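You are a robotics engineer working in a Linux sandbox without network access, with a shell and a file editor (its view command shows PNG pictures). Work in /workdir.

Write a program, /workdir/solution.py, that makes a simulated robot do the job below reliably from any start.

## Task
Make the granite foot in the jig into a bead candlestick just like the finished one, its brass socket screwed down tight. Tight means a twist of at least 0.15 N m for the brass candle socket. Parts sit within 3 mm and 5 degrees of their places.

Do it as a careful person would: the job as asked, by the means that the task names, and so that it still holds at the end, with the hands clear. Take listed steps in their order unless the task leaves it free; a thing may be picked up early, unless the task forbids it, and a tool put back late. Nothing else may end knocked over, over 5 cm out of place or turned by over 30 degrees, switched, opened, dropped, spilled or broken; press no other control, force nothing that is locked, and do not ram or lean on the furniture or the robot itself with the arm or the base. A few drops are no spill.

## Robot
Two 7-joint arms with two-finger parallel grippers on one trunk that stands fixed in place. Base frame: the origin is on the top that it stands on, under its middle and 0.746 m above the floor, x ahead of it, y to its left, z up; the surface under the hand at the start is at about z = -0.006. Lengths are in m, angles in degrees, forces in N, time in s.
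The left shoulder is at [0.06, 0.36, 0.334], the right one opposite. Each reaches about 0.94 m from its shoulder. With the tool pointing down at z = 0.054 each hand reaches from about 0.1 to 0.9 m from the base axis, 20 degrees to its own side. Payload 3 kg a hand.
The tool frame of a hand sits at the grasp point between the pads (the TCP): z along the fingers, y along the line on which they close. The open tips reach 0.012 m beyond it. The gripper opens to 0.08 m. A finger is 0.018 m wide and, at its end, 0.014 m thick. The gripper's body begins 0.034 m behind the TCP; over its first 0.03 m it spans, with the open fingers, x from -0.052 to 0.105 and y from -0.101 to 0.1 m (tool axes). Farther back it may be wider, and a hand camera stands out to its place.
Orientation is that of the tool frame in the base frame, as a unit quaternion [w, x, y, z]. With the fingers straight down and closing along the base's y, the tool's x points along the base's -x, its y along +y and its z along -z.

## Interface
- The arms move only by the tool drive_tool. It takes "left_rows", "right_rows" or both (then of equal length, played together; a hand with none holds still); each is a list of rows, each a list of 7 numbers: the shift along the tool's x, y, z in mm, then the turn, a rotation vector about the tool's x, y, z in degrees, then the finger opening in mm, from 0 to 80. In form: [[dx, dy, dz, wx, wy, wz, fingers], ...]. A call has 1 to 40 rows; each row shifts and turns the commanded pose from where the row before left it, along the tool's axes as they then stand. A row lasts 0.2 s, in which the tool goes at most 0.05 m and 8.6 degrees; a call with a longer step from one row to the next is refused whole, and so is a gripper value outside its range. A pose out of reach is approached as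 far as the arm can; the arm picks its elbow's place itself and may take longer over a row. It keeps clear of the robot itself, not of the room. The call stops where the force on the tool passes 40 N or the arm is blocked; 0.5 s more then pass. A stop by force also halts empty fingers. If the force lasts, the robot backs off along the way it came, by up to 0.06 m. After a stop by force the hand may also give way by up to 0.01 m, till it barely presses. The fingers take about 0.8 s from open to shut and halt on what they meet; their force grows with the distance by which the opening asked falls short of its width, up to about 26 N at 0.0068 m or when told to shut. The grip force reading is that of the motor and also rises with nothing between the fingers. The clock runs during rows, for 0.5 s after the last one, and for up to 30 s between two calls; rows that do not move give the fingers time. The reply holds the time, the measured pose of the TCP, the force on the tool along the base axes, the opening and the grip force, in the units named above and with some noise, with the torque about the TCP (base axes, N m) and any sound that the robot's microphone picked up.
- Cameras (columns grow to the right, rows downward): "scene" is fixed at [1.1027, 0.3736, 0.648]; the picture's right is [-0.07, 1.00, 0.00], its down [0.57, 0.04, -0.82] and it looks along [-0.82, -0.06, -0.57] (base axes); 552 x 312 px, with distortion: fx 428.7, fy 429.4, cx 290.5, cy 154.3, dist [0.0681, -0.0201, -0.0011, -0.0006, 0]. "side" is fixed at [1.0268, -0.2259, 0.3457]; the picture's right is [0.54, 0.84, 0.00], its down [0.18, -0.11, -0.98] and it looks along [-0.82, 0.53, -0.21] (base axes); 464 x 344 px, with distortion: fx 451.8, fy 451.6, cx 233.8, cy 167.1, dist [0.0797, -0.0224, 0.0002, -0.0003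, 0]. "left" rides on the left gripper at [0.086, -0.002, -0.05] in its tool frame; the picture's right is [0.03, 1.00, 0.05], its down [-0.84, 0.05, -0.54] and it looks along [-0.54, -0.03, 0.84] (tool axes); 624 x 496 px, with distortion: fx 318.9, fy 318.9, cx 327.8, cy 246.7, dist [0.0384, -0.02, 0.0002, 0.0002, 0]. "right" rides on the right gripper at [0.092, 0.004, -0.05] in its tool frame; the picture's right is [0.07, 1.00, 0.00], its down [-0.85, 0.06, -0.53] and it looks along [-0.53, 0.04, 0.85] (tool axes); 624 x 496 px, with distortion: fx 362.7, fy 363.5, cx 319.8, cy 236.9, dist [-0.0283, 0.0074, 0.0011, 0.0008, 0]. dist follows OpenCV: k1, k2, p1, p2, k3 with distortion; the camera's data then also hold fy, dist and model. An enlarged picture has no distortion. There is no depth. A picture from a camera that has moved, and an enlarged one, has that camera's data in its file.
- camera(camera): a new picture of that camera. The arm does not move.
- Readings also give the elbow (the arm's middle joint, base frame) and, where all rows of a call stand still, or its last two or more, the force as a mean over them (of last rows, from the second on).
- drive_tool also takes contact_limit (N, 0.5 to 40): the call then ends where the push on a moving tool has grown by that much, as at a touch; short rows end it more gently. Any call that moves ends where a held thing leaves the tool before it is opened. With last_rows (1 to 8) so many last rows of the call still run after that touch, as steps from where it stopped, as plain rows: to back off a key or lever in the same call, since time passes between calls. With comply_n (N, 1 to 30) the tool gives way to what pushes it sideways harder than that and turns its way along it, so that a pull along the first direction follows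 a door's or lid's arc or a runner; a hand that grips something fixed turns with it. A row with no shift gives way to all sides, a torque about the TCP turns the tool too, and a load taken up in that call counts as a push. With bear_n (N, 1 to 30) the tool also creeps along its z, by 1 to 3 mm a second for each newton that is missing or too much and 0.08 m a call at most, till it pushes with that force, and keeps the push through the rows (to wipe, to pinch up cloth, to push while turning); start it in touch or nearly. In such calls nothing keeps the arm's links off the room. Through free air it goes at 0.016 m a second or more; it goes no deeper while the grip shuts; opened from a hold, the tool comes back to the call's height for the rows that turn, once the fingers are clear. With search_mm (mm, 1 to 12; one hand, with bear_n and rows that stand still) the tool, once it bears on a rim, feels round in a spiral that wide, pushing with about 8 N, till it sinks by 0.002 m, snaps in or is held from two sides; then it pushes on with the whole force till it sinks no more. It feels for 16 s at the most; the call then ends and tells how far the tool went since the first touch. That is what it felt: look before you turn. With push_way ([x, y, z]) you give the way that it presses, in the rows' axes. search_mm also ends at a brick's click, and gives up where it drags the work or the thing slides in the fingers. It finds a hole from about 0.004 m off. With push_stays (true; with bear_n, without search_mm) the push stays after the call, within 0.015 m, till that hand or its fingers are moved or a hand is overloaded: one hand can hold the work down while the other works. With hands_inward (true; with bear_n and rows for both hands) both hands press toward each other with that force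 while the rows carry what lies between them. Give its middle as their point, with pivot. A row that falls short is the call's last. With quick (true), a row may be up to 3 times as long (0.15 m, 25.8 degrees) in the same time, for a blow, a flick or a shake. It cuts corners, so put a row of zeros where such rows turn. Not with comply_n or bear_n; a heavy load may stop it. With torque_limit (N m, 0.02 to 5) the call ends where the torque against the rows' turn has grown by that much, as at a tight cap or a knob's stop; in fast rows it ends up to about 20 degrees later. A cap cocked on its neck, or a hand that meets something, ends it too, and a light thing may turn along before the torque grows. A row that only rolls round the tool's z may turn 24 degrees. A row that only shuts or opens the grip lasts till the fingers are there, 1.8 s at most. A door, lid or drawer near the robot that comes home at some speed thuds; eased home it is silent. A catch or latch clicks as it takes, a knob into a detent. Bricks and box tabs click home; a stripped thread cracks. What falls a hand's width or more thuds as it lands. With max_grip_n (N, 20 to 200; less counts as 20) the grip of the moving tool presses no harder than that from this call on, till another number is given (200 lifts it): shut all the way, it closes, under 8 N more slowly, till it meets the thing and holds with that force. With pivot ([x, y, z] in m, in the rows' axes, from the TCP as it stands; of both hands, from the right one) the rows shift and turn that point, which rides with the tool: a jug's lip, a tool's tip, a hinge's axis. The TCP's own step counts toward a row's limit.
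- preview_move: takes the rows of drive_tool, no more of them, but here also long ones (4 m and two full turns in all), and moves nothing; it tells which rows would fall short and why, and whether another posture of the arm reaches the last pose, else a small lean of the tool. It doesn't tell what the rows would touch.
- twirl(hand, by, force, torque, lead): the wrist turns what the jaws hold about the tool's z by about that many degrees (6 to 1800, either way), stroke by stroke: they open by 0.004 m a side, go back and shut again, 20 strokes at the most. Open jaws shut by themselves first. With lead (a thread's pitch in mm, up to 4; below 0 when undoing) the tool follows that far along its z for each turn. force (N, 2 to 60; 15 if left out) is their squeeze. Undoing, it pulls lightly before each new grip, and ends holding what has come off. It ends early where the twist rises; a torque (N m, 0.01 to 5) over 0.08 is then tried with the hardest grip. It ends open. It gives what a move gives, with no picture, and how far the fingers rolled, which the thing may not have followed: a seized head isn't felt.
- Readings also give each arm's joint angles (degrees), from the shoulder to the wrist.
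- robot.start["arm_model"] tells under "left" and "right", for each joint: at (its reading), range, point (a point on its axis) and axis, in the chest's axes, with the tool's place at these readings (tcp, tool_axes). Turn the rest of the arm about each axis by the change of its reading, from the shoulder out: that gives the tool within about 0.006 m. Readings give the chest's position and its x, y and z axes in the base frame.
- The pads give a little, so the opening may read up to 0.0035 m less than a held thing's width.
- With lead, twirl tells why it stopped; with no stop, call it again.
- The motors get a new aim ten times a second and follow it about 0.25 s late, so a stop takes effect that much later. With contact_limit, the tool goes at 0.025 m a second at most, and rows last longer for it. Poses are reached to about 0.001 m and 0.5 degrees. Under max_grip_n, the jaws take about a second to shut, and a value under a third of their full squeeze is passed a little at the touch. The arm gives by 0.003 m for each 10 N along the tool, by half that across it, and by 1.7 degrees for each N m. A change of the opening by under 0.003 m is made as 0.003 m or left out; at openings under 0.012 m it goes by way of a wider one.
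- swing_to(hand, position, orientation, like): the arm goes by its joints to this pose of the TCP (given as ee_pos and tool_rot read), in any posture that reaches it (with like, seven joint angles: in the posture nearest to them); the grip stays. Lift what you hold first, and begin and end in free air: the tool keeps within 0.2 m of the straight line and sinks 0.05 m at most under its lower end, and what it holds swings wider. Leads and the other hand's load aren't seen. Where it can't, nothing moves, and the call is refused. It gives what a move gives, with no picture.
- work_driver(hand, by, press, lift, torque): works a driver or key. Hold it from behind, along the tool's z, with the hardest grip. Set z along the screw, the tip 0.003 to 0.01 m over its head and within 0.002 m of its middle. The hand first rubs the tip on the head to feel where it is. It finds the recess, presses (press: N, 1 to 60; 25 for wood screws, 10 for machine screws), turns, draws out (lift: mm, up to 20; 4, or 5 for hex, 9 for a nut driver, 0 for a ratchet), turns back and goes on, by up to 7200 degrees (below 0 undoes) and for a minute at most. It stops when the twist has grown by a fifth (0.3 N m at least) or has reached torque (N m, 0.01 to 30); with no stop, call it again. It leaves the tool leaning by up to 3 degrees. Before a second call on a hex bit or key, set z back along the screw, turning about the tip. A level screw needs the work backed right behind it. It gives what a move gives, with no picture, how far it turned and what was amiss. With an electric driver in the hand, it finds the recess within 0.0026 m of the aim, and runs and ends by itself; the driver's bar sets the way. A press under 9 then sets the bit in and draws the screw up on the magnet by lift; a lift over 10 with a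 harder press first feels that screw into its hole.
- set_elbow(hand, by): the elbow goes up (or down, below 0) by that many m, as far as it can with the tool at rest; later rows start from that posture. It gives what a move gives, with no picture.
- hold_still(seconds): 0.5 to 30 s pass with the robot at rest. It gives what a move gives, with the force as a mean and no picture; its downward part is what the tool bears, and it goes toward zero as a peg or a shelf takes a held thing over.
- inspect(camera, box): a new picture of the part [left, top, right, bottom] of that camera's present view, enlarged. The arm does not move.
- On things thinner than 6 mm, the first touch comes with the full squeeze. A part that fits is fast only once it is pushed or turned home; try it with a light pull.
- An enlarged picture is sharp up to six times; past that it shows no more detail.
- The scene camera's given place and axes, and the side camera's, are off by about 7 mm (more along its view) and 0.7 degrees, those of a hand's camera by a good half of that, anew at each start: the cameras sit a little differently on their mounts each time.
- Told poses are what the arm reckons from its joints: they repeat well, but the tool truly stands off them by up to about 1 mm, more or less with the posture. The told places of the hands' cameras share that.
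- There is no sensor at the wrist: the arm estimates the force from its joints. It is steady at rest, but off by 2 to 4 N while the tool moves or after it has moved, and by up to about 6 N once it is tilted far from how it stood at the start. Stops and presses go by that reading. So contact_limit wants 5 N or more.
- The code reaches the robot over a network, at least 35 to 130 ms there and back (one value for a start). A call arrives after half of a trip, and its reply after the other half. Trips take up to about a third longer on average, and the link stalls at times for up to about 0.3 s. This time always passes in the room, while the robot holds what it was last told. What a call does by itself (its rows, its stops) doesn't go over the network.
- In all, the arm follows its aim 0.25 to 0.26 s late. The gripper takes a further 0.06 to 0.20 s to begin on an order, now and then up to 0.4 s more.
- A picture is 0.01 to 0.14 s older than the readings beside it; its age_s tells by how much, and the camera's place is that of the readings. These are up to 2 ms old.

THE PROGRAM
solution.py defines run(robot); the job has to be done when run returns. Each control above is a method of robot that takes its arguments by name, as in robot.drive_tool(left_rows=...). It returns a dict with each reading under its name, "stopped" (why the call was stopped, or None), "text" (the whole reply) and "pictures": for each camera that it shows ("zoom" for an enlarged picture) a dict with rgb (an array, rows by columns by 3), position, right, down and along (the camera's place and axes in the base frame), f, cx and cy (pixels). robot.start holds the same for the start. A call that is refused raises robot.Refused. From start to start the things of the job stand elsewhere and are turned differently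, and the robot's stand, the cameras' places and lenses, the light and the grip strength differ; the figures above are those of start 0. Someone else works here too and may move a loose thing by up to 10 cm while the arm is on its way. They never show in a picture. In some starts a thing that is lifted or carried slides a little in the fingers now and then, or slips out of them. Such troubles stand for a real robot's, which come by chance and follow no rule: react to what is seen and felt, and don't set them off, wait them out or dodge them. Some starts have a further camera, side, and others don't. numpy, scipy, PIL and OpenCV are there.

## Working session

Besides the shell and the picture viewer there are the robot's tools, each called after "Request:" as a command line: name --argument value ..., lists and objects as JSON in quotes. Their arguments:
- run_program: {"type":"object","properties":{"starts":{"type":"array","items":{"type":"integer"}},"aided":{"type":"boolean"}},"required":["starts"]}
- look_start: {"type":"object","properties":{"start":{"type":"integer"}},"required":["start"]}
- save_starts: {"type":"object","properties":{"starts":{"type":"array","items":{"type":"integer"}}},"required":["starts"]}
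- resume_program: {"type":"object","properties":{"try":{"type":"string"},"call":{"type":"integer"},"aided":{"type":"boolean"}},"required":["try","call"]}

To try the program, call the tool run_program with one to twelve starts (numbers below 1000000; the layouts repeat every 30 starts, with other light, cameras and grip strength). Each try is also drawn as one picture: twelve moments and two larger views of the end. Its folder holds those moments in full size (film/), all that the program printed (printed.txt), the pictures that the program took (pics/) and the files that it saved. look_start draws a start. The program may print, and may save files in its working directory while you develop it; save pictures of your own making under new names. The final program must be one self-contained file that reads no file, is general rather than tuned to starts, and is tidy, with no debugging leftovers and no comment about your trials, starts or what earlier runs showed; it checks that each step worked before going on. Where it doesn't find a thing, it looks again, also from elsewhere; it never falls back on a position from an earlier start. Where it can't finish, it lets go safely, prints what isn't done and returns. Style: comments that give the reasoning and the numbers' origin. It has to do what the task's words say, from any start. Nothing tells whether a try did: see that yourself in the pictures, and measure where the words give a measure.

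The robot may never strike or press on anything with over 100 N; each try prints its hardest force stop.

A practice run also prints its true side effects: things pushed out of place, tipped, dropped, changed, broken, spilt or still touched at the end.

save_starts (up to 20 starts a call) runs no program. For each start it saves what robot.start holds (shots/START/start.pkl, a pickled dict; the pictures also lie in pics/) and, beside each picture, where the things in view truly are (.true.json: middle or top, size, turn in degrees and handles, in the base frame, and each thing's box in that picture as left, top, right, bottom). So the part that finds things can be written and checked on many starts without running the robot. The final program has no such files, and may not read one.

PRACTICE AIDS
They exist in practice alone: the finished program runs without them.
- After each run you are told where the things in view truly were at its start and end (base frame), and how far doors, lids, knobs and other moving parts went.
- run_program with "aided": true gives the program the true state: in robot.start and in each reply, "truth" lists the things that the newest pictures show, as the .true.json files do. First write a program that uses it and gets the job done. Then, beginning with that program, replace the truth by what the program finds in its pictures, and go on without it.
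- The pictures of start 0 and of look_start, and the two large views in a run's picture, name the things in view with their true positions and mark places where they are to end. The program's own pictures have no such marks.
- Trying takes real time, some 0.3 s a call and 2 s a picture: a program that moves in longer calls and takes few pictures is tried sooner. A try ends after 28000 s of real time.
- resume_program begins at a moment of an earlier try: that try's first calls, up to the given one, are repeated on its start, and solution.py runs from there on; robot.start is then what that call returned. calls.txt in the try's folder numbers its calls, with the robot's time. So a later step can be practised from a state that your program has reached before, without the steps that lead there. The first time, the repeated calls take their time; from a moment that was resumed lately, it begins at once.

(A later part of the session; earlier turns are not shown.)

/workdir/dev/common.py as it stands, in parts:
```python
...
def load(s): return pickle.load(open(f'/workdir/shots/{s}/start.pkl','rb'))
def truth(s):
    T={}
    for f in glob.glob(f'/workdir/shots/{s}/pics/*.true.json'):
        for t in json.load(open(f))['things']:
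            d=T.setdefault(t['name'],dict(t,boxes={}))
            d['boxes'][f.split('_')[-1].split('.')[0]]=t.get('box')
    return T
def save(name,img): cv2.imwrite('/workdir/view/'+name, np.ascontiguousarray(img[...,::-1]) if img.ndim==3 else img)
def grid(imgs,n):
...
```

```bash
cd /workdir; cat dev/common.py dev/lib0.py dev/kin0.py dev/padfit.py dev/showlog.py
```

```text
import pickle, json, glob, numpy as np, cv2
def load(s): return pickle.load(open(f'/workdir/shots/{s}/start.pkl','rb'))
def truth(s):
    T={}
    for f in glob.glob(f'/workdir/shots/{s}/pics/*.true.json'):
        for t in json.load(open(f))['things']:
            d=T.setdefault(t['name'],dict(t,boxes={}))
            d['boxes'][f.split('_')[-1].split('.')[0]]=t.get('box')
    return T
def save(name,img): cv2.imwrite('/workdir/view/'+name, np.ascontiguousarray(img[...,::-1]) if img.ndim==3 else img)
def grid(imgs,n):
    h=max(i.shape[0] for i in imgs); w=max(i.shape[1] for i in imgs)
    R=(len(imgs)+n-1)//n
    o=np.zeros((R*h,n*w,3),np.uint8)
    for k,i in enumerate(imgs):
        if i.ndim==2: i=np.dstack([i]*3)
        o[k//n*h:k//n*h+i.shape[0],k%n*w:k%n*w+i.shape[1]]=i
    return o
import numpy as np, cv2, pickle, time
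from scipy.spatial.transform import Rotation as Rot
def quat2R(q): return Rot.from_quat([q[1],q[2],q[3],q[0]]).as_matrix()
def R2quat(R):
    q=Rot.from_matrix(R).as_quat(); return [float(q[3]),float(q[0]),float(q[1]),float(q[2])]
DOWN=np.diag([-1.,1,-1])
def Rz(a): return Rot.from_euler('z',a,degrees=True).as_matrix()
def Ry(a): return Rot.from_euler('y',a,degrees=True).as_matrix()
def Rx(a): return Rot.from_euler('x',a,degrees=True).as_matrix()
def tool(yaw,tilt=0): return Rz(yaw)@DOWN@Ry(tilt)
def proj(pic,P):
    P=np.atleast_2d(P)-pic['position']
    x=P@pic['right']/(P@pic['along']); y=P@pic['down']/(P@pic['along'])
    k1,k2,p1,p2,k3=pic.get('dist',np.zeros(5)) if pic.get('dist') is not None else np.zeros(5)
    r2=x*x+y*y; g=1+k1*r2+k2*r2*r2
    xd=x*g+2*p1*x*y+p2*(r2+2*x*x); yd=y*g+p1*(r2+2*y*y)+2*p2*x*y
    return np.stack([pic['f']*xd+pic['cx'],pic.get('fy',pic['f'])*yd+pic['cy']],-1)
class B:
    def __init__(s,robot): s.r=robot; s.last=robot.start; s.log=[]; s.open={'left':80,'right':80}
    def pose(s,h): return np.array(s.last[h+'_ee_pos']),quat2R(s.last[h+'_tool_rot'])
    def note(s,rep,h=None,tag=''):
        if 'left_ee_pos' in rep: s.last=rep
        if h: print(tag,'t',rep['t'],rep[h+'_ee_pos'],rep[h+'_tool_rot'],'F',rep[h+'_wrist_force'],'T',rep[h+'_ft_torque'],'w',rep[h+'_width'],rep[h+'_gripper_force'],rep['stopped'],rep.get('sound'),list(rep['pictures']))
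        return rep
    def move(s,h,p,R,f=None,step=0.04,extra=0,**kw):
        p0,R0=s.pose(h); p=np.array(p,float)
        if f is not None: s.open[h]=f
        w=Rot.from_matrix(R0.T@R).as_rotvec()
        n=int(max(1,np.ceil(np.linalg.norm(p-p0)/step),np.ceil(np.degrees(np.linalg.norm(w))/8)))
        rows=[];Rc=R0
        for i in range(n):
            rows.append([*map(float,Rc.T@(p-p0)/n*1000),*map(float,np.degrees(w/n)),s.open[h]])
            Rc=Rc@Rot.from_rotvec(w/n).as_matrix()
        rows+=[[0,0,0,0,0,0,s.open[h]]]*extra
        return s.note(s.r.drive_tool(**{h+'_rows':rows},**kw),h,'move->%s'%np.round(p,4))
    def grip(s,h,f,**kw):
        s.open[h]=f
        return s.note(s.r.drive_tool(**{h+'_rows':[[0,0,0,0,0,0,f]]*3},**kw),h,'grip')
    def cam(s,c,tag):
        rep=s.r.camera(camera=c); s.log.append((tag,rep)); return rep['pictures'][c]
    def zoom(s,c,pic,P,half,tag):
        u,v=proj(pic,P)[0]; d=(np.array(P)-pic['position'])@pic['along']; r=half/d*pic['f']
        H,W=pic['rgb'].shape[:2]
        rep=s.r.inspect(camera=c,box=[int(max(0,u-r)),int(max(0,v-r)),int(min(W,u+r)),int(min(H,v+r))]); s.log.append((tag,rep)); return rep['pictures']['zoom']
    def mount(s,h):
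        pic=s.r.start['pictures'][h]; p=np.array(s.r.start[h+'_ee_pos']);R=quat2R(s.r.start[h+'_tool_rot'])
        return R.T@(pic['position']-p), R.T@pic['along']
    def lookat(s,h,P,R,d):
        c,a=s.mount(h)
        return s.move(h,np.array(P)-R@a*d-R@c,R)
    def dump(s): pickle.dump(s.log,open('log.pkl','wb'))
# ---- kinematics
SHOULDER={'left':np.array([0.06,0.36,0.334]),'right':np.array([0.06,-0.36,0.334])}
SIGN={'left':np.array([-1,1,-1,-1,-1,-1,-1.]),'right':np.array([1,1,1,-1,1,-1,1.])}
ZERO=np.array([0,0,0,0,0,180,180.])
DH=[(0,0,0),(0,0,-90),(0,0.316,90),(0.0825,0,90),(-0.0825,0.384,-90),(0,0,90),(0.088,0.207,90)]
LIM=np.array([[-164.0, 164.0], [-99.0, 99.0], [-164.0, 164.0], [6.0, 174.0], [-164.0, 164.0], [-33.0, 179.0], [-209.0, 119.0]])
def frames(h,J):
    q=np.radians(np.atleast_2d(J)*SIGN[h]+ZERO); n=len(q)
    T=np.tile(np.eye(4),(n,1,1)); T[:,:3,3]=SHOULDER[h]; out=[]
    for i,(a,d,al) in enumerate(DH):
        ca,sa=np.cos(np.radians(al)),np.sin(np.radians(al)); c,s=np.cos(q[:,i]),np.sin(q[:,i])
        A=np.zeros((n,4,4)); A[:,0,0]=c;A[:,0,1]=-s;A[:,0,3]=a
        A[:,1,0]=s*ca;A[:,1,1]=c*ca;A[:,1,2]=-sa;A[:,1,3]=-sa*d
        A[:,2,0]=s*sa;A[:,2,1]=c*sa;A[:,2,2]=ca;A[:,2,3]=ca*d;A[:,3,3]=1
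        T=T@A; out.append(T)
    return np.stack(out,1)
def ik(h,p,R,j7):
    q7=np.radians(np.asarray(j7,float)*SIGN[h][6]+180); c,s=np.cos(q7)[:,None],np.sin(q7)[:,None]
    x6=R[:,0]*c-R[:,1]*s; z6=R[:,0]*s+R[:,1]*c; y6=np.broadcast_to(-R[:,2],x6.shape)
    W=p-0.207*R[:,2]-0.088*x6-SHOULDER[h]; D=np.linalg.norm(W,axis=1)
    l1,l2=np.hypot(.316,.0825),np.hypot(.384,.0825)
    with np.errstate(invalid='ignore'):
        q4=np.arccos((l1*l1+l2*l2-D*D)/(2*l1*l2))+np.arctan2(.316,.0825)+np.arctan2(.384,.0825)-2*np.pi
        # shoulder->wrist in frame 4
        wx=0.0825*np.cos(q4)+0.316*np.sin(q4)-0.0825; wy=-0.0825*np.sin(q4)+0.316*np.cos(q4)+0.384
        a,b=(W*x6).sum(1),(W*y6).sum(1); out=[]
        for sg in (1,-1):
            q6=np.arctan2(a,b)+sg*np.arccos(wy/np.hypot(a,b))
            z5=x6*np.sin(q6)[:,None]+y6*np.cos(q6)[:,None]; x5=x6*np.cos(q6)[:,None]-y6*np.sin(q6)[:,None]
            x4=(W-wy[:,None]*z5)/wx[:,None]; z4=np.cross(x4,z5)
            q5=np.arctan2(-(x5*z4).sum(1),(x5*x4).sum(1))
            x3=x4*np.cos(q4)[:,None]-z5*np.sin(q4)[:,None]; z3=x4*np.sin(q4)[:,None]+z5*np.cos(q4)[:,None]
            for fl in (1,-1):
                q2=fl*np.arccos(z3[:,2]); q1=np.arctan2(fl*z3[:,1],fl*z3[:,0])
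                z2=np.stack([-np.sin(q1),np.cos(q1),0*q1],1); x2=np.cross(z2,z3)
                q3=np.arctan2((x3*z2).sum(1),(x3*x2).sum(1))
                out.append(np.stack([q1,q2,q3,q4,q5,(q6+0.5)%(2*np.pi)-0.5,q7],1))
    return (np.degrees(np.concatenate(out))-ZERO)*SIGN[h]
def best_ik(h,p,R,near=None):
    J=ik(h,np.array(p,float),R,np.arange(-205,116,1.)); J=J[np.all((J>LIM[:,0]+3)&(J<LIM[:,1]-3),1)]
    if near is None: c=np.abs(J[:,2])+np.abs(J[:,4])
    else: c=((J-near)**2).sum(1)
    return J[np.argmin(c)]
def swing(b,h,p,R,near=None):
    J=best_ik(h,p,R,near)
    t0=b.last['t']; J0=np.array(b.last[h+'_joint angles']); w=time.time()
    r=b.note(b.r.swing_to(hand=h,position=[float(x) for x in p],orientation=R2quat(R),like=[float(x) for x in J]),h,'swing->%s'%np.round(p,4))
    print('    dJ',np.round(r[h+'_joint angles']-J,1),'span',np.abs(J-J0).max().round(),'dt',round(r['t']-t0,1),'real',round(time.time()-w,1))
    return r
def tr(b,names):
    for t in b.log[-1][1]['truth']:
        if t['name'].split()[0] in names: print('   truth',t['name'],t['centre'],t['yaw'],t['tilt'],t['foot_top_z'])
def extra(r):
    print('    ',{k:v for k,v in r.items() if not k.startswith(('left_','right_','chest','text','truth','pictures'))})
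import builtins
QUIET=[True]
def _note(s,rep,h=None,tag=''):
    if 'left_ee_pos' in rep: s.last=rep
    odd={k:str(v)[:170] for k,v in rep.items() if v and not k.startswith(('left_','right_','chest','text','truth','pictures','left joints','right joints','stops so')) and k!='t'}
    if h and (odd or not QUIET[0]): print('  ',tag,rep['t'],rep[h+'_ee_pos'],'F',rep[h+'_wrist_force'],'w',rep[h+'_width'],odd)
    return rep
B.note=_note
def swing(b,h,p,R,near=None):
    J=best_ik(h,p,R,near)
    return b.note(b.r.swing_to(hand=h,position=[float(x) for x in p],orientation=R2quat(R),like=[float(x) for x in J]),h,'swing->%s'%np.round(p,4))
def tt(b,n):
    return [t for t in b.last['truth'] if t['name'].startswith(n)][0]
def rel(b,h,n,tag):
    t=tt(b,n); print(tag,n,'rel',np.round((np.array(t['centre'])-b.last[h+'_ee_pos'])*1000,1),'tilt',t['tilt'],'yaw',t['yaw'],'at',t['centre'],'w',b.last[h+'_width'],'F',b.last[h+'_wrist_force'])
exec(open('../src/00_head.py').read()); exec(open('../src/20_vision.py').read())
from common import *
def q2R(q): return Rotation.from_quat([q[1],q[2],q[3],q[0]]).as_matrix()
L=pickle.load(open('../runs/012_start7/log.pkl','rb'))
G0=np.array([8.75,-5.4,9.3,14.0,7.0,10.6,0.6,6.2,2.8,0.0])*MM
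def lines(G):
    hx,zb,t,to,xt,zt,g0,g1,gx,dy=G
    return np.array([[(hx,t,zb+.001),(hx,t,0.007)],[(hx,.001,zb),(hx,t-.001,zb)],[(hx,0,zb+.0005),(hx,0,g0-.0005)],[(hx-.0005,0,zb),(gx+.0005,0,zb)],[(-hx+.0005,0,zb),(-gx-.0005,0,zb)],
      [(-hx,0.0005,zb),(-hx,0.007,zb)],[(xt,.001,zt),(xt,t-.001,zt)],[(hx-.0005,0,g0),(gx+.0005,0,g0)],[(hx-.0005,0,g1),(gx+.0005,0,g1)],[(-hx,0,zb+.0005),(-hx,0,g0-.0005)]])+[0,dy,0]
ims=[]
for h,idx in (('right',[1,2,4,5,7,8]),('left',[10,11,13,14,16,17])):
    V=[]
    for i in idx:
        r=L[i][1]; v=View(r['pictures']['zoom']); v.w=r['pose'][h+'_width']; v.p=np.array(r['pose'][h+'_ee_pos']); v.R=q2R(r['pose'][h+'_tool_rot']); v.sg=-1 if i%3==1 else 1; V.append(v)
        print(v.w,((v.eye-v.p)@v.R*1000).round(2), np.degrees(Rotation.from_matrix(v.axes@v.R).as_rotvec()).round(2))
    def model(x,v):
        k,t=np.meshgrid(np.arange(10),np.linspace(0,1,8)); return np.stack([k.ravel(),t.ravel(),0*t.ravel()],1),np.tile([0,1.,0],(80,1))*100
    def place(x,own,v):
        Ls=lines(G0+x[6:])[own[:,0].astype(int)]; P=Ls[:,0]+(Ls[:,1]-Ls[:,0])*own[:,1:2]
        P=(P+[0,v.w/2,0])*[1,v.sg,1]; W=v.p+P@v.R.T
        loc=((W-v.eye)@v.axes.T-x[:3])@Rotation.from_rotvec(x[3:6]).as_matrix()
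        return v.eye+loc@v.axes
    best=None
    for d in itertools.product((-3,0,3),(-3,0,3),(-4,0,4)):
        o=np.zeros(16);o[:3]=np.array(d)*MM
        x,f=fit_edges(V,model,lambda x,a,v:place(x+o,a,v),[.004]*3+[.007]*3+[.0003,1e-7]+[.0003]*8,narrowing(1.5*MM,0.06*MM))
        if best is None or f>best[1]: best=(x+o,f)
    x,f=best; print(h,f,(x[:3]*1000).round(2),np.degrees(x[3:6]).round(2),((G0+x[6:])*1000).round(2))
    for v in V[:2]:
        im=v.rgb.copy()
        for u in v.project(place(x,model(x,v)[0],v)): cv2.circle(im,tuple(np.round(u).astype(int)),1,(0,255,0),-1)
        ims.append(im[60:470,80:560])
save('o.png',grid(ims,4))
v=View(L[18][1]['pictures']['left'])
def atmast(px):
    r=v.rays(np.array(px)-[624,496]); n=unit(v.eye*[1,1,0]); t=-(v.eye@n)/(r@n); P=v.eye+r*t; return np.round([np.cross(n,UP)@P,P[2]],3)
for px in [(907,551),(971,553),(910,575),(969,578),(918,590),(960,590),(927,700),(946,700),(915,985),(930,985),(906,630),(977,608)]: print(px,atmast(px))
v=View(L[19][1]['pictures']['left'])
for px,z in [((1470,730),0.105),((1476,790),0.105),((1250,750),0.11),((1481,745),0),((1578,945),0),((1370,953),0),((1607,718),0),((1732,709),0),((1739,827),0)]: print(px,v.on_level(np.array(px)-[1248,496],z).round(3))
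import sys; from common import *
L=pickle.load(open(glob.glob(f'/workdir/runs/{sys.argv[1]}*/log.pkl')[0],'rb'))
sel=eval(sys.argv[2]) if len(sys.argv)>2 else range(len(L))
n=int(sys.argv[3]) if len(sys.argv)>3 else 3
sc=float(sys.argv[4]) if len(sys.argv)>4 else 1
I=[]
for i in sel:
    if i>=len(L): break
    tag,r=L[i]; p=list(r['pictures'].values())[0]; im=cv2.resize(p['rgb'],None,fx=sc,fy=sc,interpolation=cv2.INTER_AREA)
    cv2.putText(im,f'{i} {tag}',(4,14),0,0.5,(255,255,0),1); I.append(im)
save('log.png',grid(I,n))
```

```bash
cd /workdir/dev; python -c "
import pickle,glob
for r in ['003','005','007','008','010']:
    L=pickle.load(open(glob.glob(f'/workdir/runs/{r}*/log.pkl')[0],'rb'))
    print(r,[(i,t) for i,(t,_) in enumerate(L)])
"; python showlog.py 003 "[0,1,2,3,4,7,8,9,11,12,13,14]" 4 0.75
```

```text
003 [(0, 'side_fin'), (1, 'side_foot'), (2, 'fin'), (3, 'fin_top'), (4, 'fin_bot'), (5, 'hand'), (6, 'foot'), (7, 'rod_top'), (8, 'foot'), (9, 'socket'), (10, 'soc'), (11, 'socket'), (12, 'blue'), (13, 'pan'), (14, 'foot')]
005 [(0, 'obs'), (1, 'held'), (2, 'held'), (3, 'held'), (4, 'down'), (5, 'after'), (6, 'held'), (7, 'held'), (8, 'held'), (9, 'down'), (10, 'after')]
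007 [(0, 'obs'), (1, 'teal'), (2, 'teal'), (3, 'teal'), (4, 'teal'), (5, 'down'), (6, 'cream'), (7, 'cream'), (8, 'cream'), (9, 'cream'), (10, 'down'), (11, 'red'), (12, 'red'), (13, 'red'), (14, 'red'), (15, 'down'), (16, 'yellow'), (17, 'yellow'), (18, 'yellow'), (19, 'yellow'), (20, 'down'), (21, 'blue'), (22, 'blue'), (23, 'blue'), (24, 'blue'), (25, 'down'), (26, 'enamel'), (27, 'enamel'), (28, 'enamel'), (29, 'enamel'), (30, 'down')]
008 [(0, 's'), (1, 'brass'), (2, 's'), (3, 'brass'), (4, 's'), (5, 'brass'), (6, 's'), (7, 'brass'), (8, 's'), (9, 'brass')]
010 [(0, 'obs'), (1, 's'), (2, 'brass'), (3, 'above'), (4, 's'), (5, 'brass'), (6, 'brass'), (7, 's'), (8, 'brass'), (9, 's'), (10, 'brass'), (11, 's'), (12, 'brass')]
```

View /workdir/view/log.png

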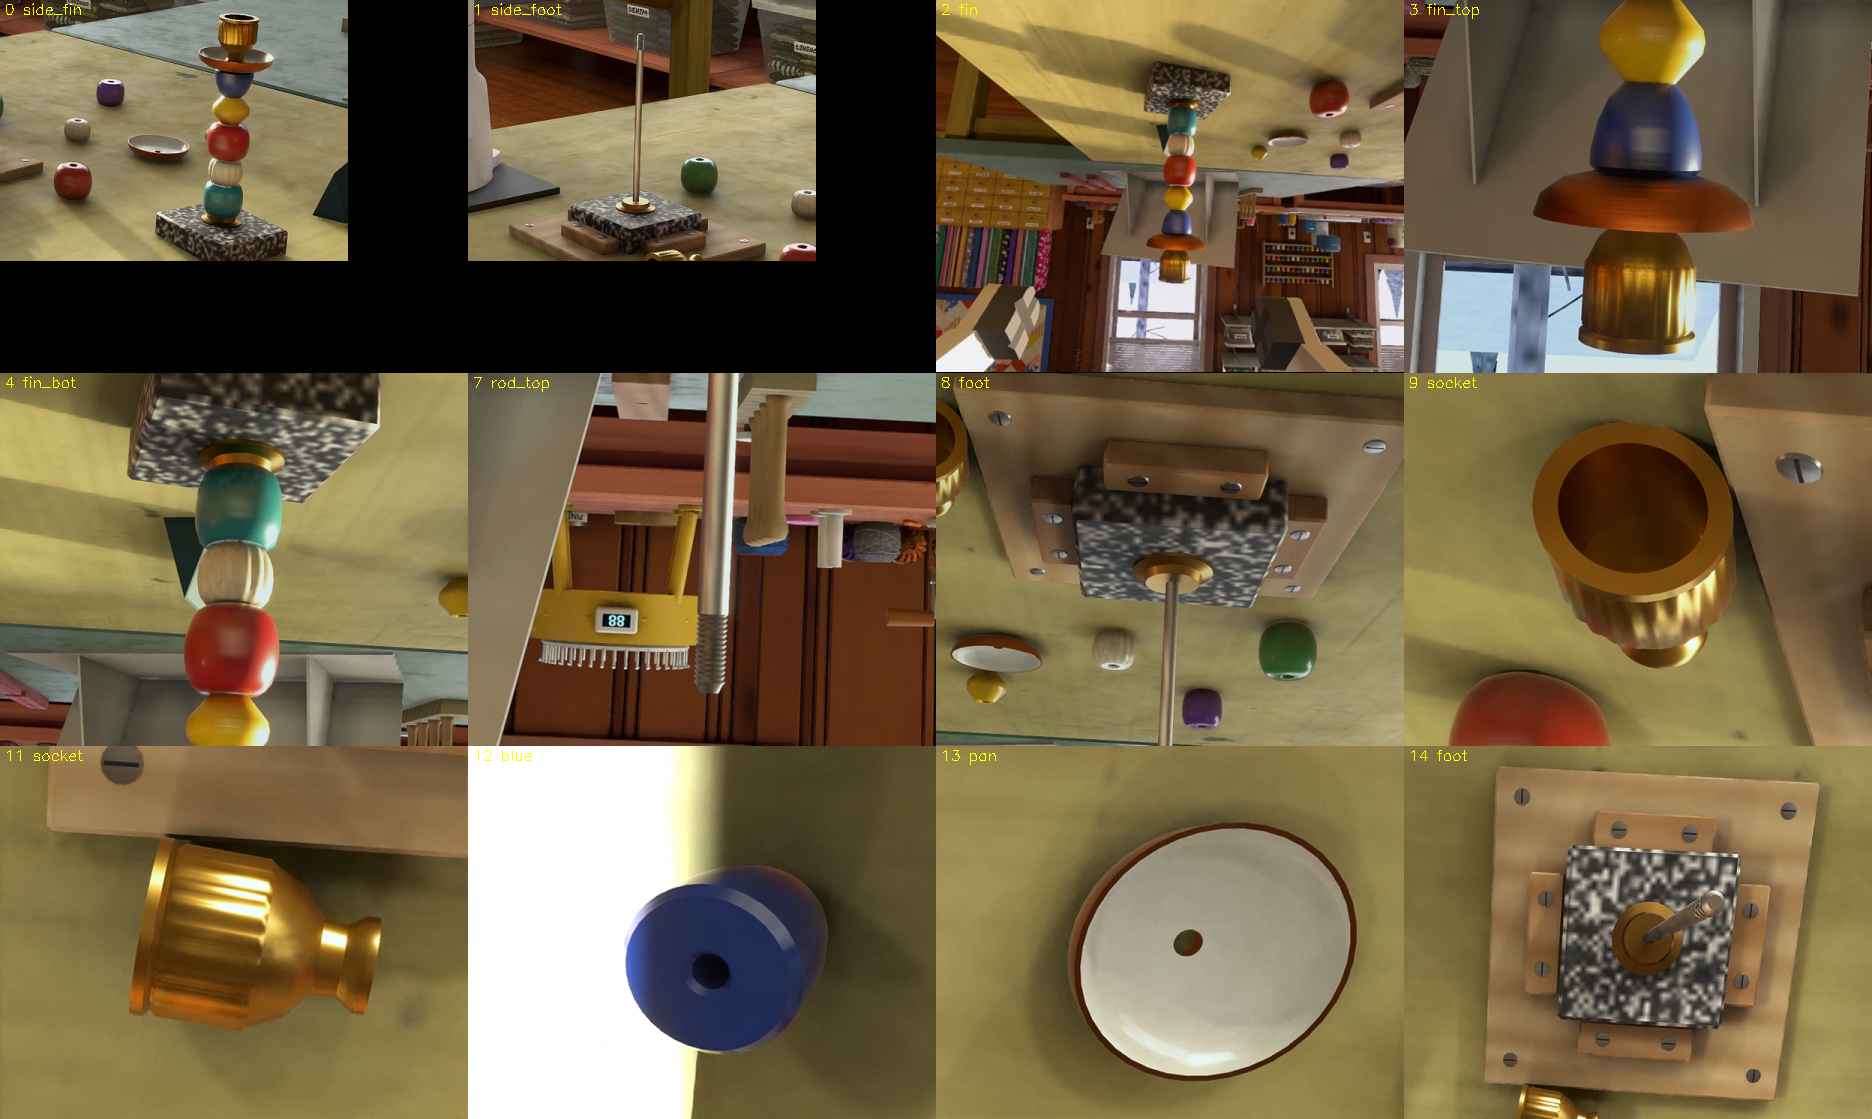

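```bash
cd /workdir/dev; python -c "
from common import *
I=[]
for s in [0,4,7,11,15,17,18,21,25]:
    p=load(s)['pictures']['scene']['rgb'].copy(); p=cv2.resize(p,(600,360)); cv2.putText(p,str(s),(4,18),0,0.7,(255,255,0),2); I.append(p)
save('o.png',grid(I,3))
"; python showlog.py 007 "[0,1,2,3,4,5,17,19,26,27,28,29]" 4 0.75
```

```text
(no output)
```

View /workdir/view/o.png

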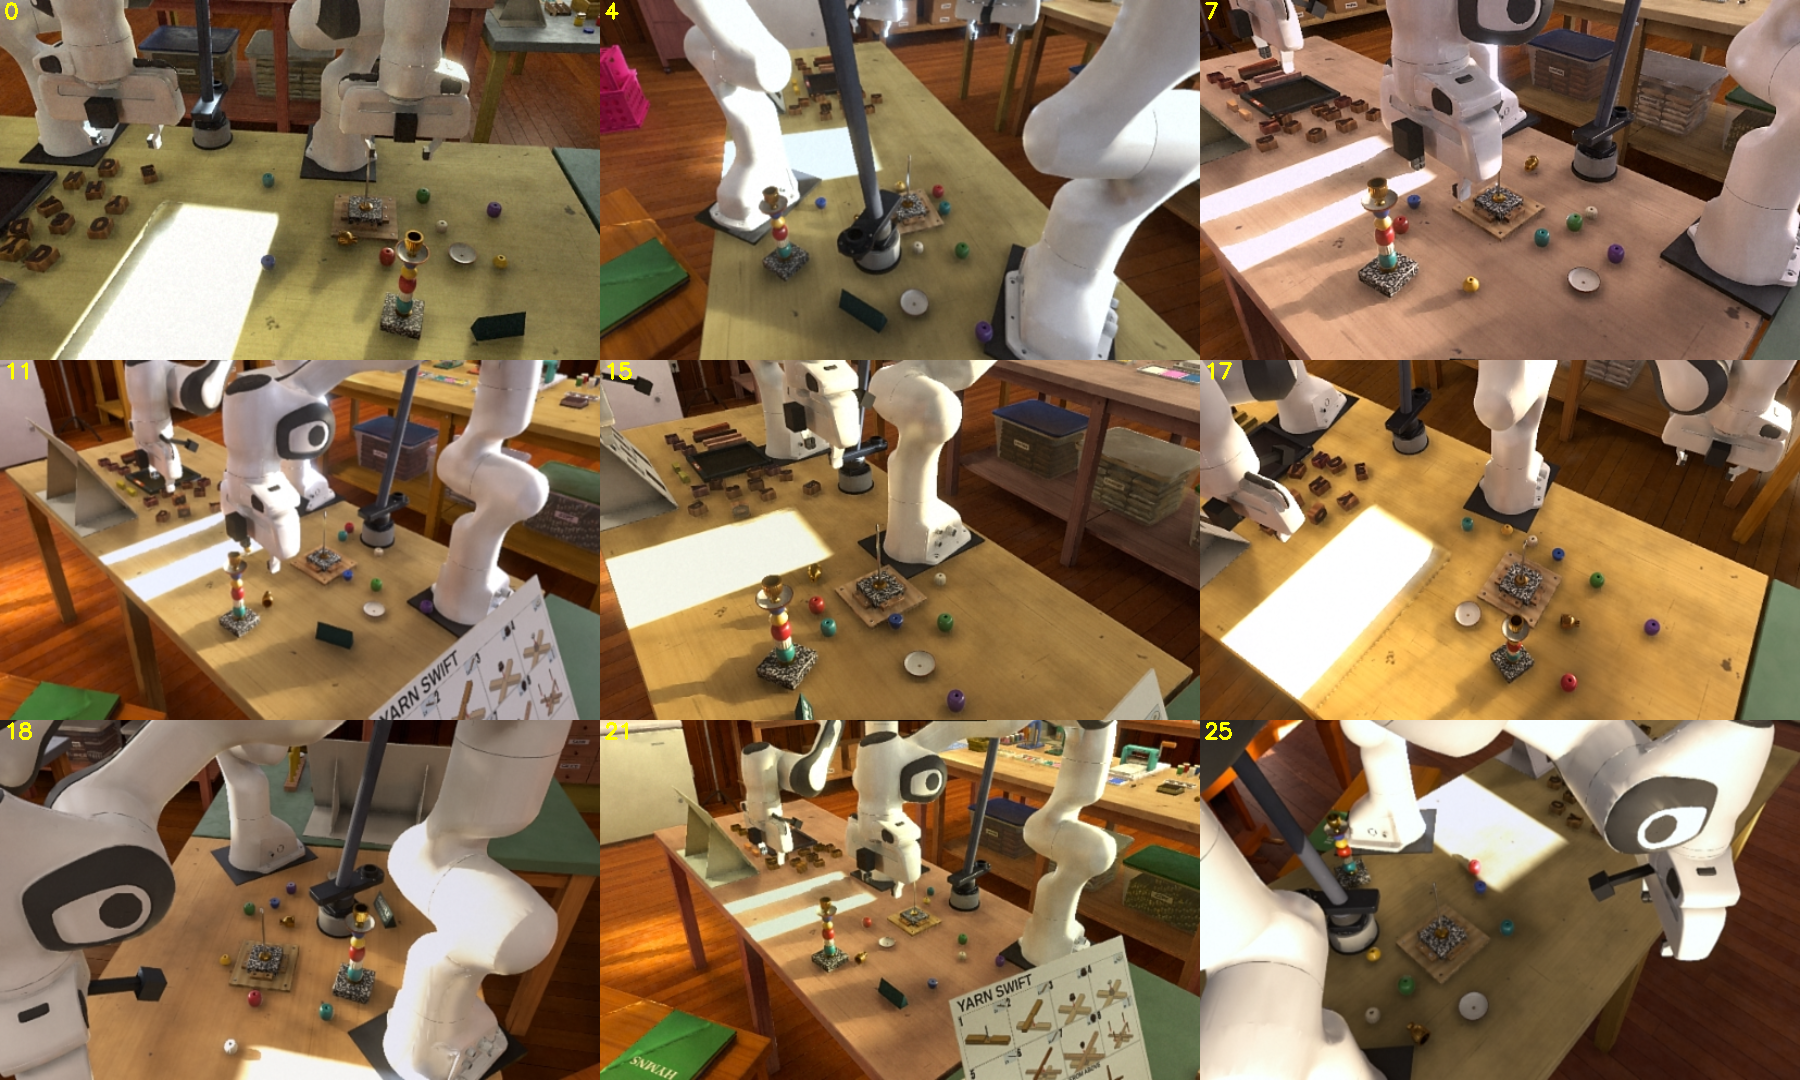

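View /workdir/view/log.png

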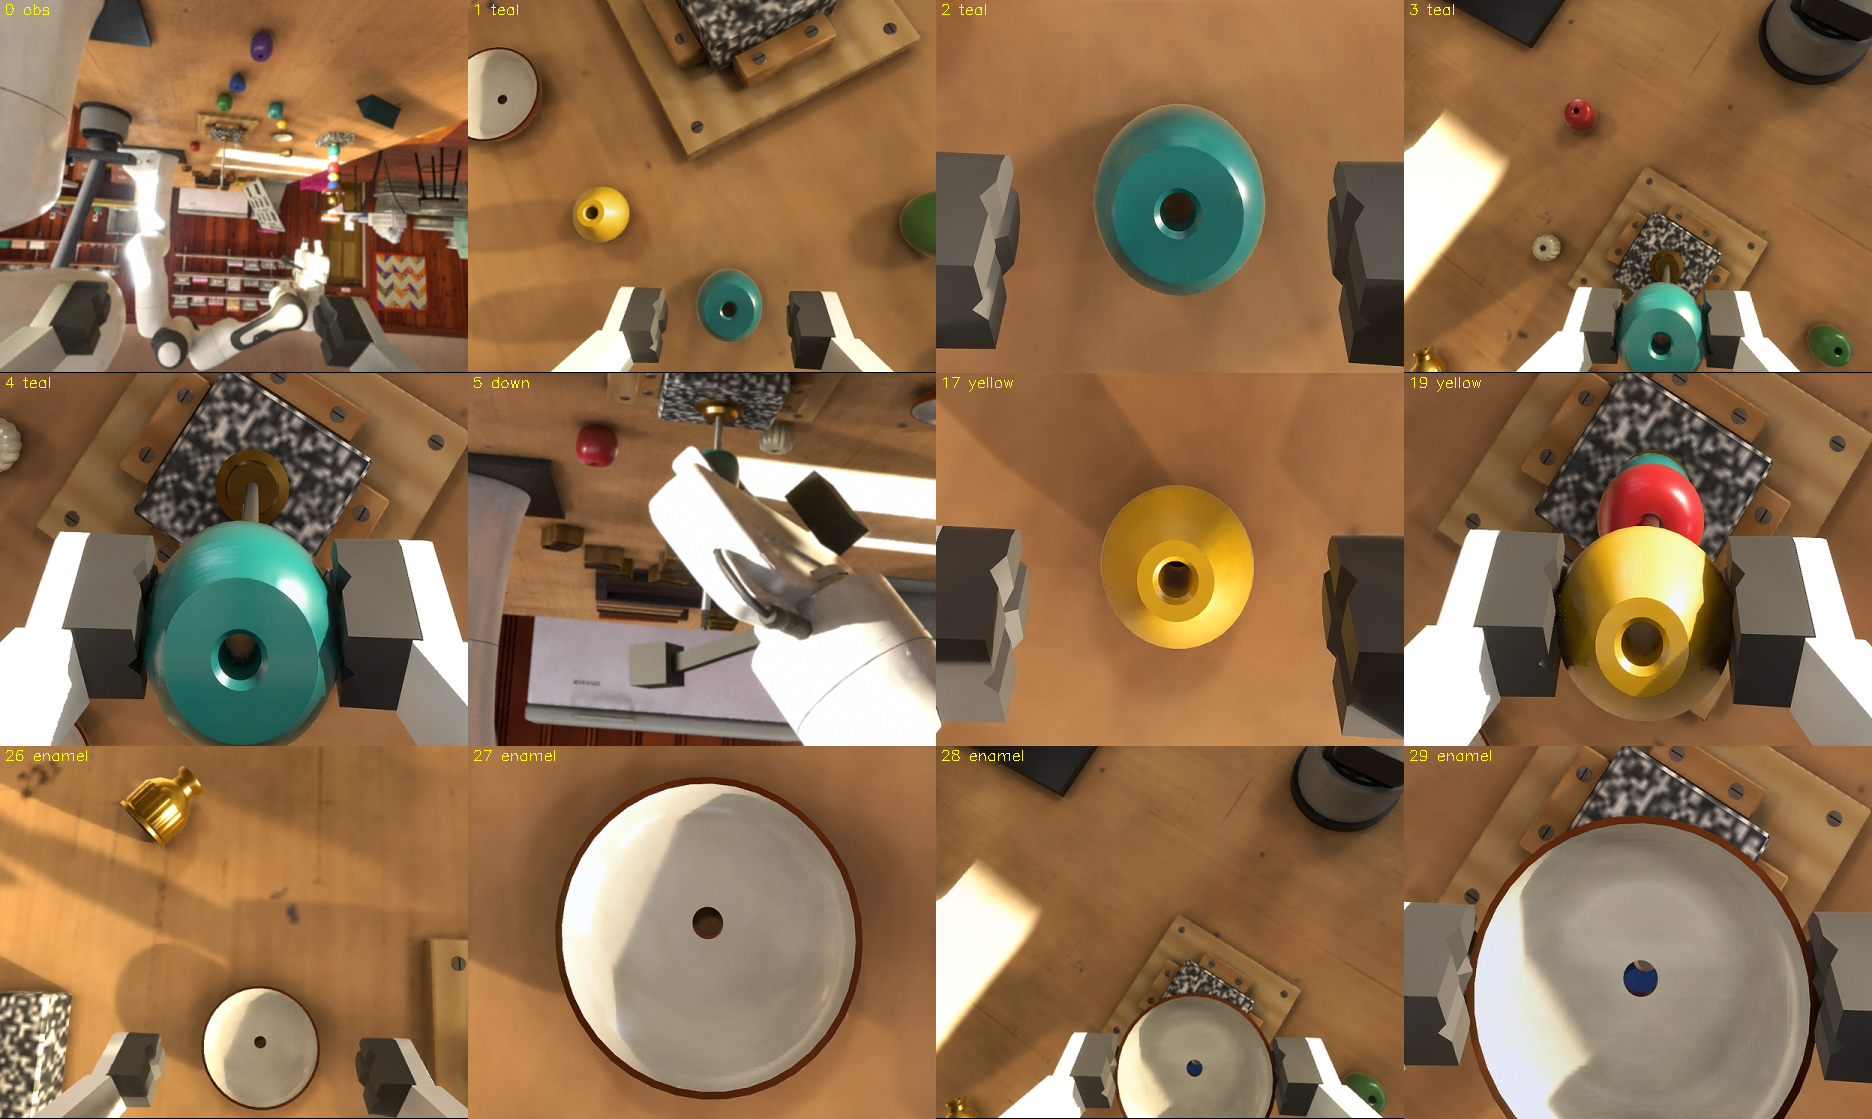

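```bash
cd /workdir/dev; python -c "
from common import *
import collections
N=collections.defaultdict(list)
for s in range(30):
    T=truth(s)
    P=[np.array(t.get('centre') or t.get('top')) for n,t in T.items() if 'bead' in n and 'candle' not in n or 'pan' in n or 'socket' in n]
    pic=load(s)['pictures']['scene']; e=np.array(pic['position']);a=np.array(pic['along']); aim=e-a*e[2]/a[2]
    f=[t for n,t in T.items() if 'granite' in n]
    print(s,'aim',aim[:2].round(2),'foot',np.round(f[0]['centre'][:2],2) if f else None, 'parts mean',np.mean(P,0)[:2].round(2),len(P))
    for n,t in T.items():
        c=np.array(t.get('centre') or t.get('top')); N[n.rstrip('0123456789 ')].append((min(np.hypot(*(c-p)[:2]) for p in P),t.get('size')))
for n,v in N.items():
    if 'letter' in n or 'block' in n: continue
    print(n,len(v),round(min(x[0] for x in v),2),v[0][1])
print(T[list(T)[0]])
"
```

```text
0 aim [0.16 0.3 ] foot [0.29 0.42] parts mean [0.34 0.49] 9
1 aim [0.23 0.36] foot [0.27 0.4 ] parts mean [0.32 0.46] 9
2 aim [ 0.09 -0.06] foot None parts mean [ 0.25 -0.03] 9
3 aim [ 0.14 -0.27] foot [ 0.32 -0.27] parts mean [ 0.35 -0.28] 9
4 aim [0.26 0.11] foot None parts mean [ 0.11 -0.  ] 7
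5 aim [ 0.44 -0.3 ] foot [ 0.4  -0.25] parts mean [ 0.4  -0.26] 9
6 aim [0.48 0.03] foot None parts mean [0.28 0.01] 8
7 aim [ 0.19 -0.17] foot [ 0.28 -0.05] parts mean [0.3  0.04] 9
8 aim [ 0.15 -0.21] foot [ 0.27 -0.08] parts mean [ 0.28 -0.13] 7
9 aim [ 0.27 -0.15] foot [ 0.41 -0.18] parts mean [ 0.45 -0.21] 9
10 aim [ 0.25 -0.46] foot [ 0.36 -0.26] parts mean [ 0.39 -0.31] 9
11 aim [ 0.17 -0.17] foot None parts mean [0.21 0.01] 7
12 aim [0.18 0.16] foot None parts mean [0.33 0.24] 9
13 aim [0.39 0.06] foot None parts mean [ 0.23 -0.05] 9
14 aim [ 0.42 -0.38] foot [ 0.4 -0.2] parts mean [ 0.48 -0.27] 9
15 aim [0.06 0.37] foot [0.22 0.46] parts mean [0.28 0.49] 8
16 aim [0.17 0.19] foot None parts mean [0.34 0.19] 9
17 aim [0.22 0.36] foot None parts mean [0.28 0.54] 9
18 aim [ 0.06 -0.1 ] foot None parts mean [0.18 0.02] 7
19 aim [ 0.17 -0.23] foot [ 0.35 -0.3 ] parts mean [ 0.4  -0.37] 9
20 aim [0.41 0.15] foot [ 0.28 -0.01] parts mean [0.34 0.04] 9
21 aim [ 0.15 -0.17] foot None parts mean [0.28 0.01] 7
22 aim [ 0.28 -0.44] foot [ 0.36 -0.25] parts mean [ 0.43 -0.34] 9
23 aim [0.38 0.21] foot None parts mean [0.23 0.06] 7
24 aim [ 0.2  -0.07] foot [ 0.22 -0.05] parts mean [ 0.31 -0.01] 7
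25 aim [0.35 0.08] foot None parts mean [ 0.21 -0.06] 7
26 aim [ 0.38 -0.12] foot [ 0.28 -0.01] parts mean [0.25 0.01] 8
27 aim [ 0.44 -0.08] foot [ 0.36 -0.18] parts mean [ 0.38 -0.23] 9
28 aim [ 0.35 -0.29] foot [ 0.42 -0.24] parts mean [ 0.47 -0.25] 9
29 aim [0.5 0.1] foot None parts mean [0.27 0.03] 7
teal clay bead 30 0.0 [0.03, 0.03, 0.026]
cream clay bead 30 0.0 [0.026, 0.026, 0.02]
red clay bead 30 0.0 [0.032, 0.032, 0.029]
yellow clay bead 30 0.0 [0.028, 0.028, 0.022]
blue clay bead 30 0.0 [0.029, 0.029, 0.022]
enamel drip pan 30 0.0 [0.056, 0.056, 0.011]
brass candle socket 30 0.0 [0.029, 0.029, 0.037]
finished candlestick 22 0.09 [0.068, 0.068, 0.18]
granite foot 17 0.09 [0.072, 0.072, 0.157]
sample sign 23 0.08 [0.084, 0.026, 0.04]
green clay bead 20 0.0 [0.032, 0.032, 0.029]
purple clay bead 19 0.0 [0.03, 0.03, 0.026]
swift leaflet 4 0.35 [0.389, 0.178, 0.246]
{'name': 'teal clay bead', 'centre': [0.438, 0.063, 0.005], 'size': [0.029, 0.029, 0.025], 'yaw': -47.0, 'tilt': 0, 'foot_top_z': [-0.007, 0.018], 'box': [254, 218, 264, 229], 'boxes': {'side': [254, 218, 264, 229], 'scene': [277, 166, 285, 175], 'right': None, 'left': None}}
```

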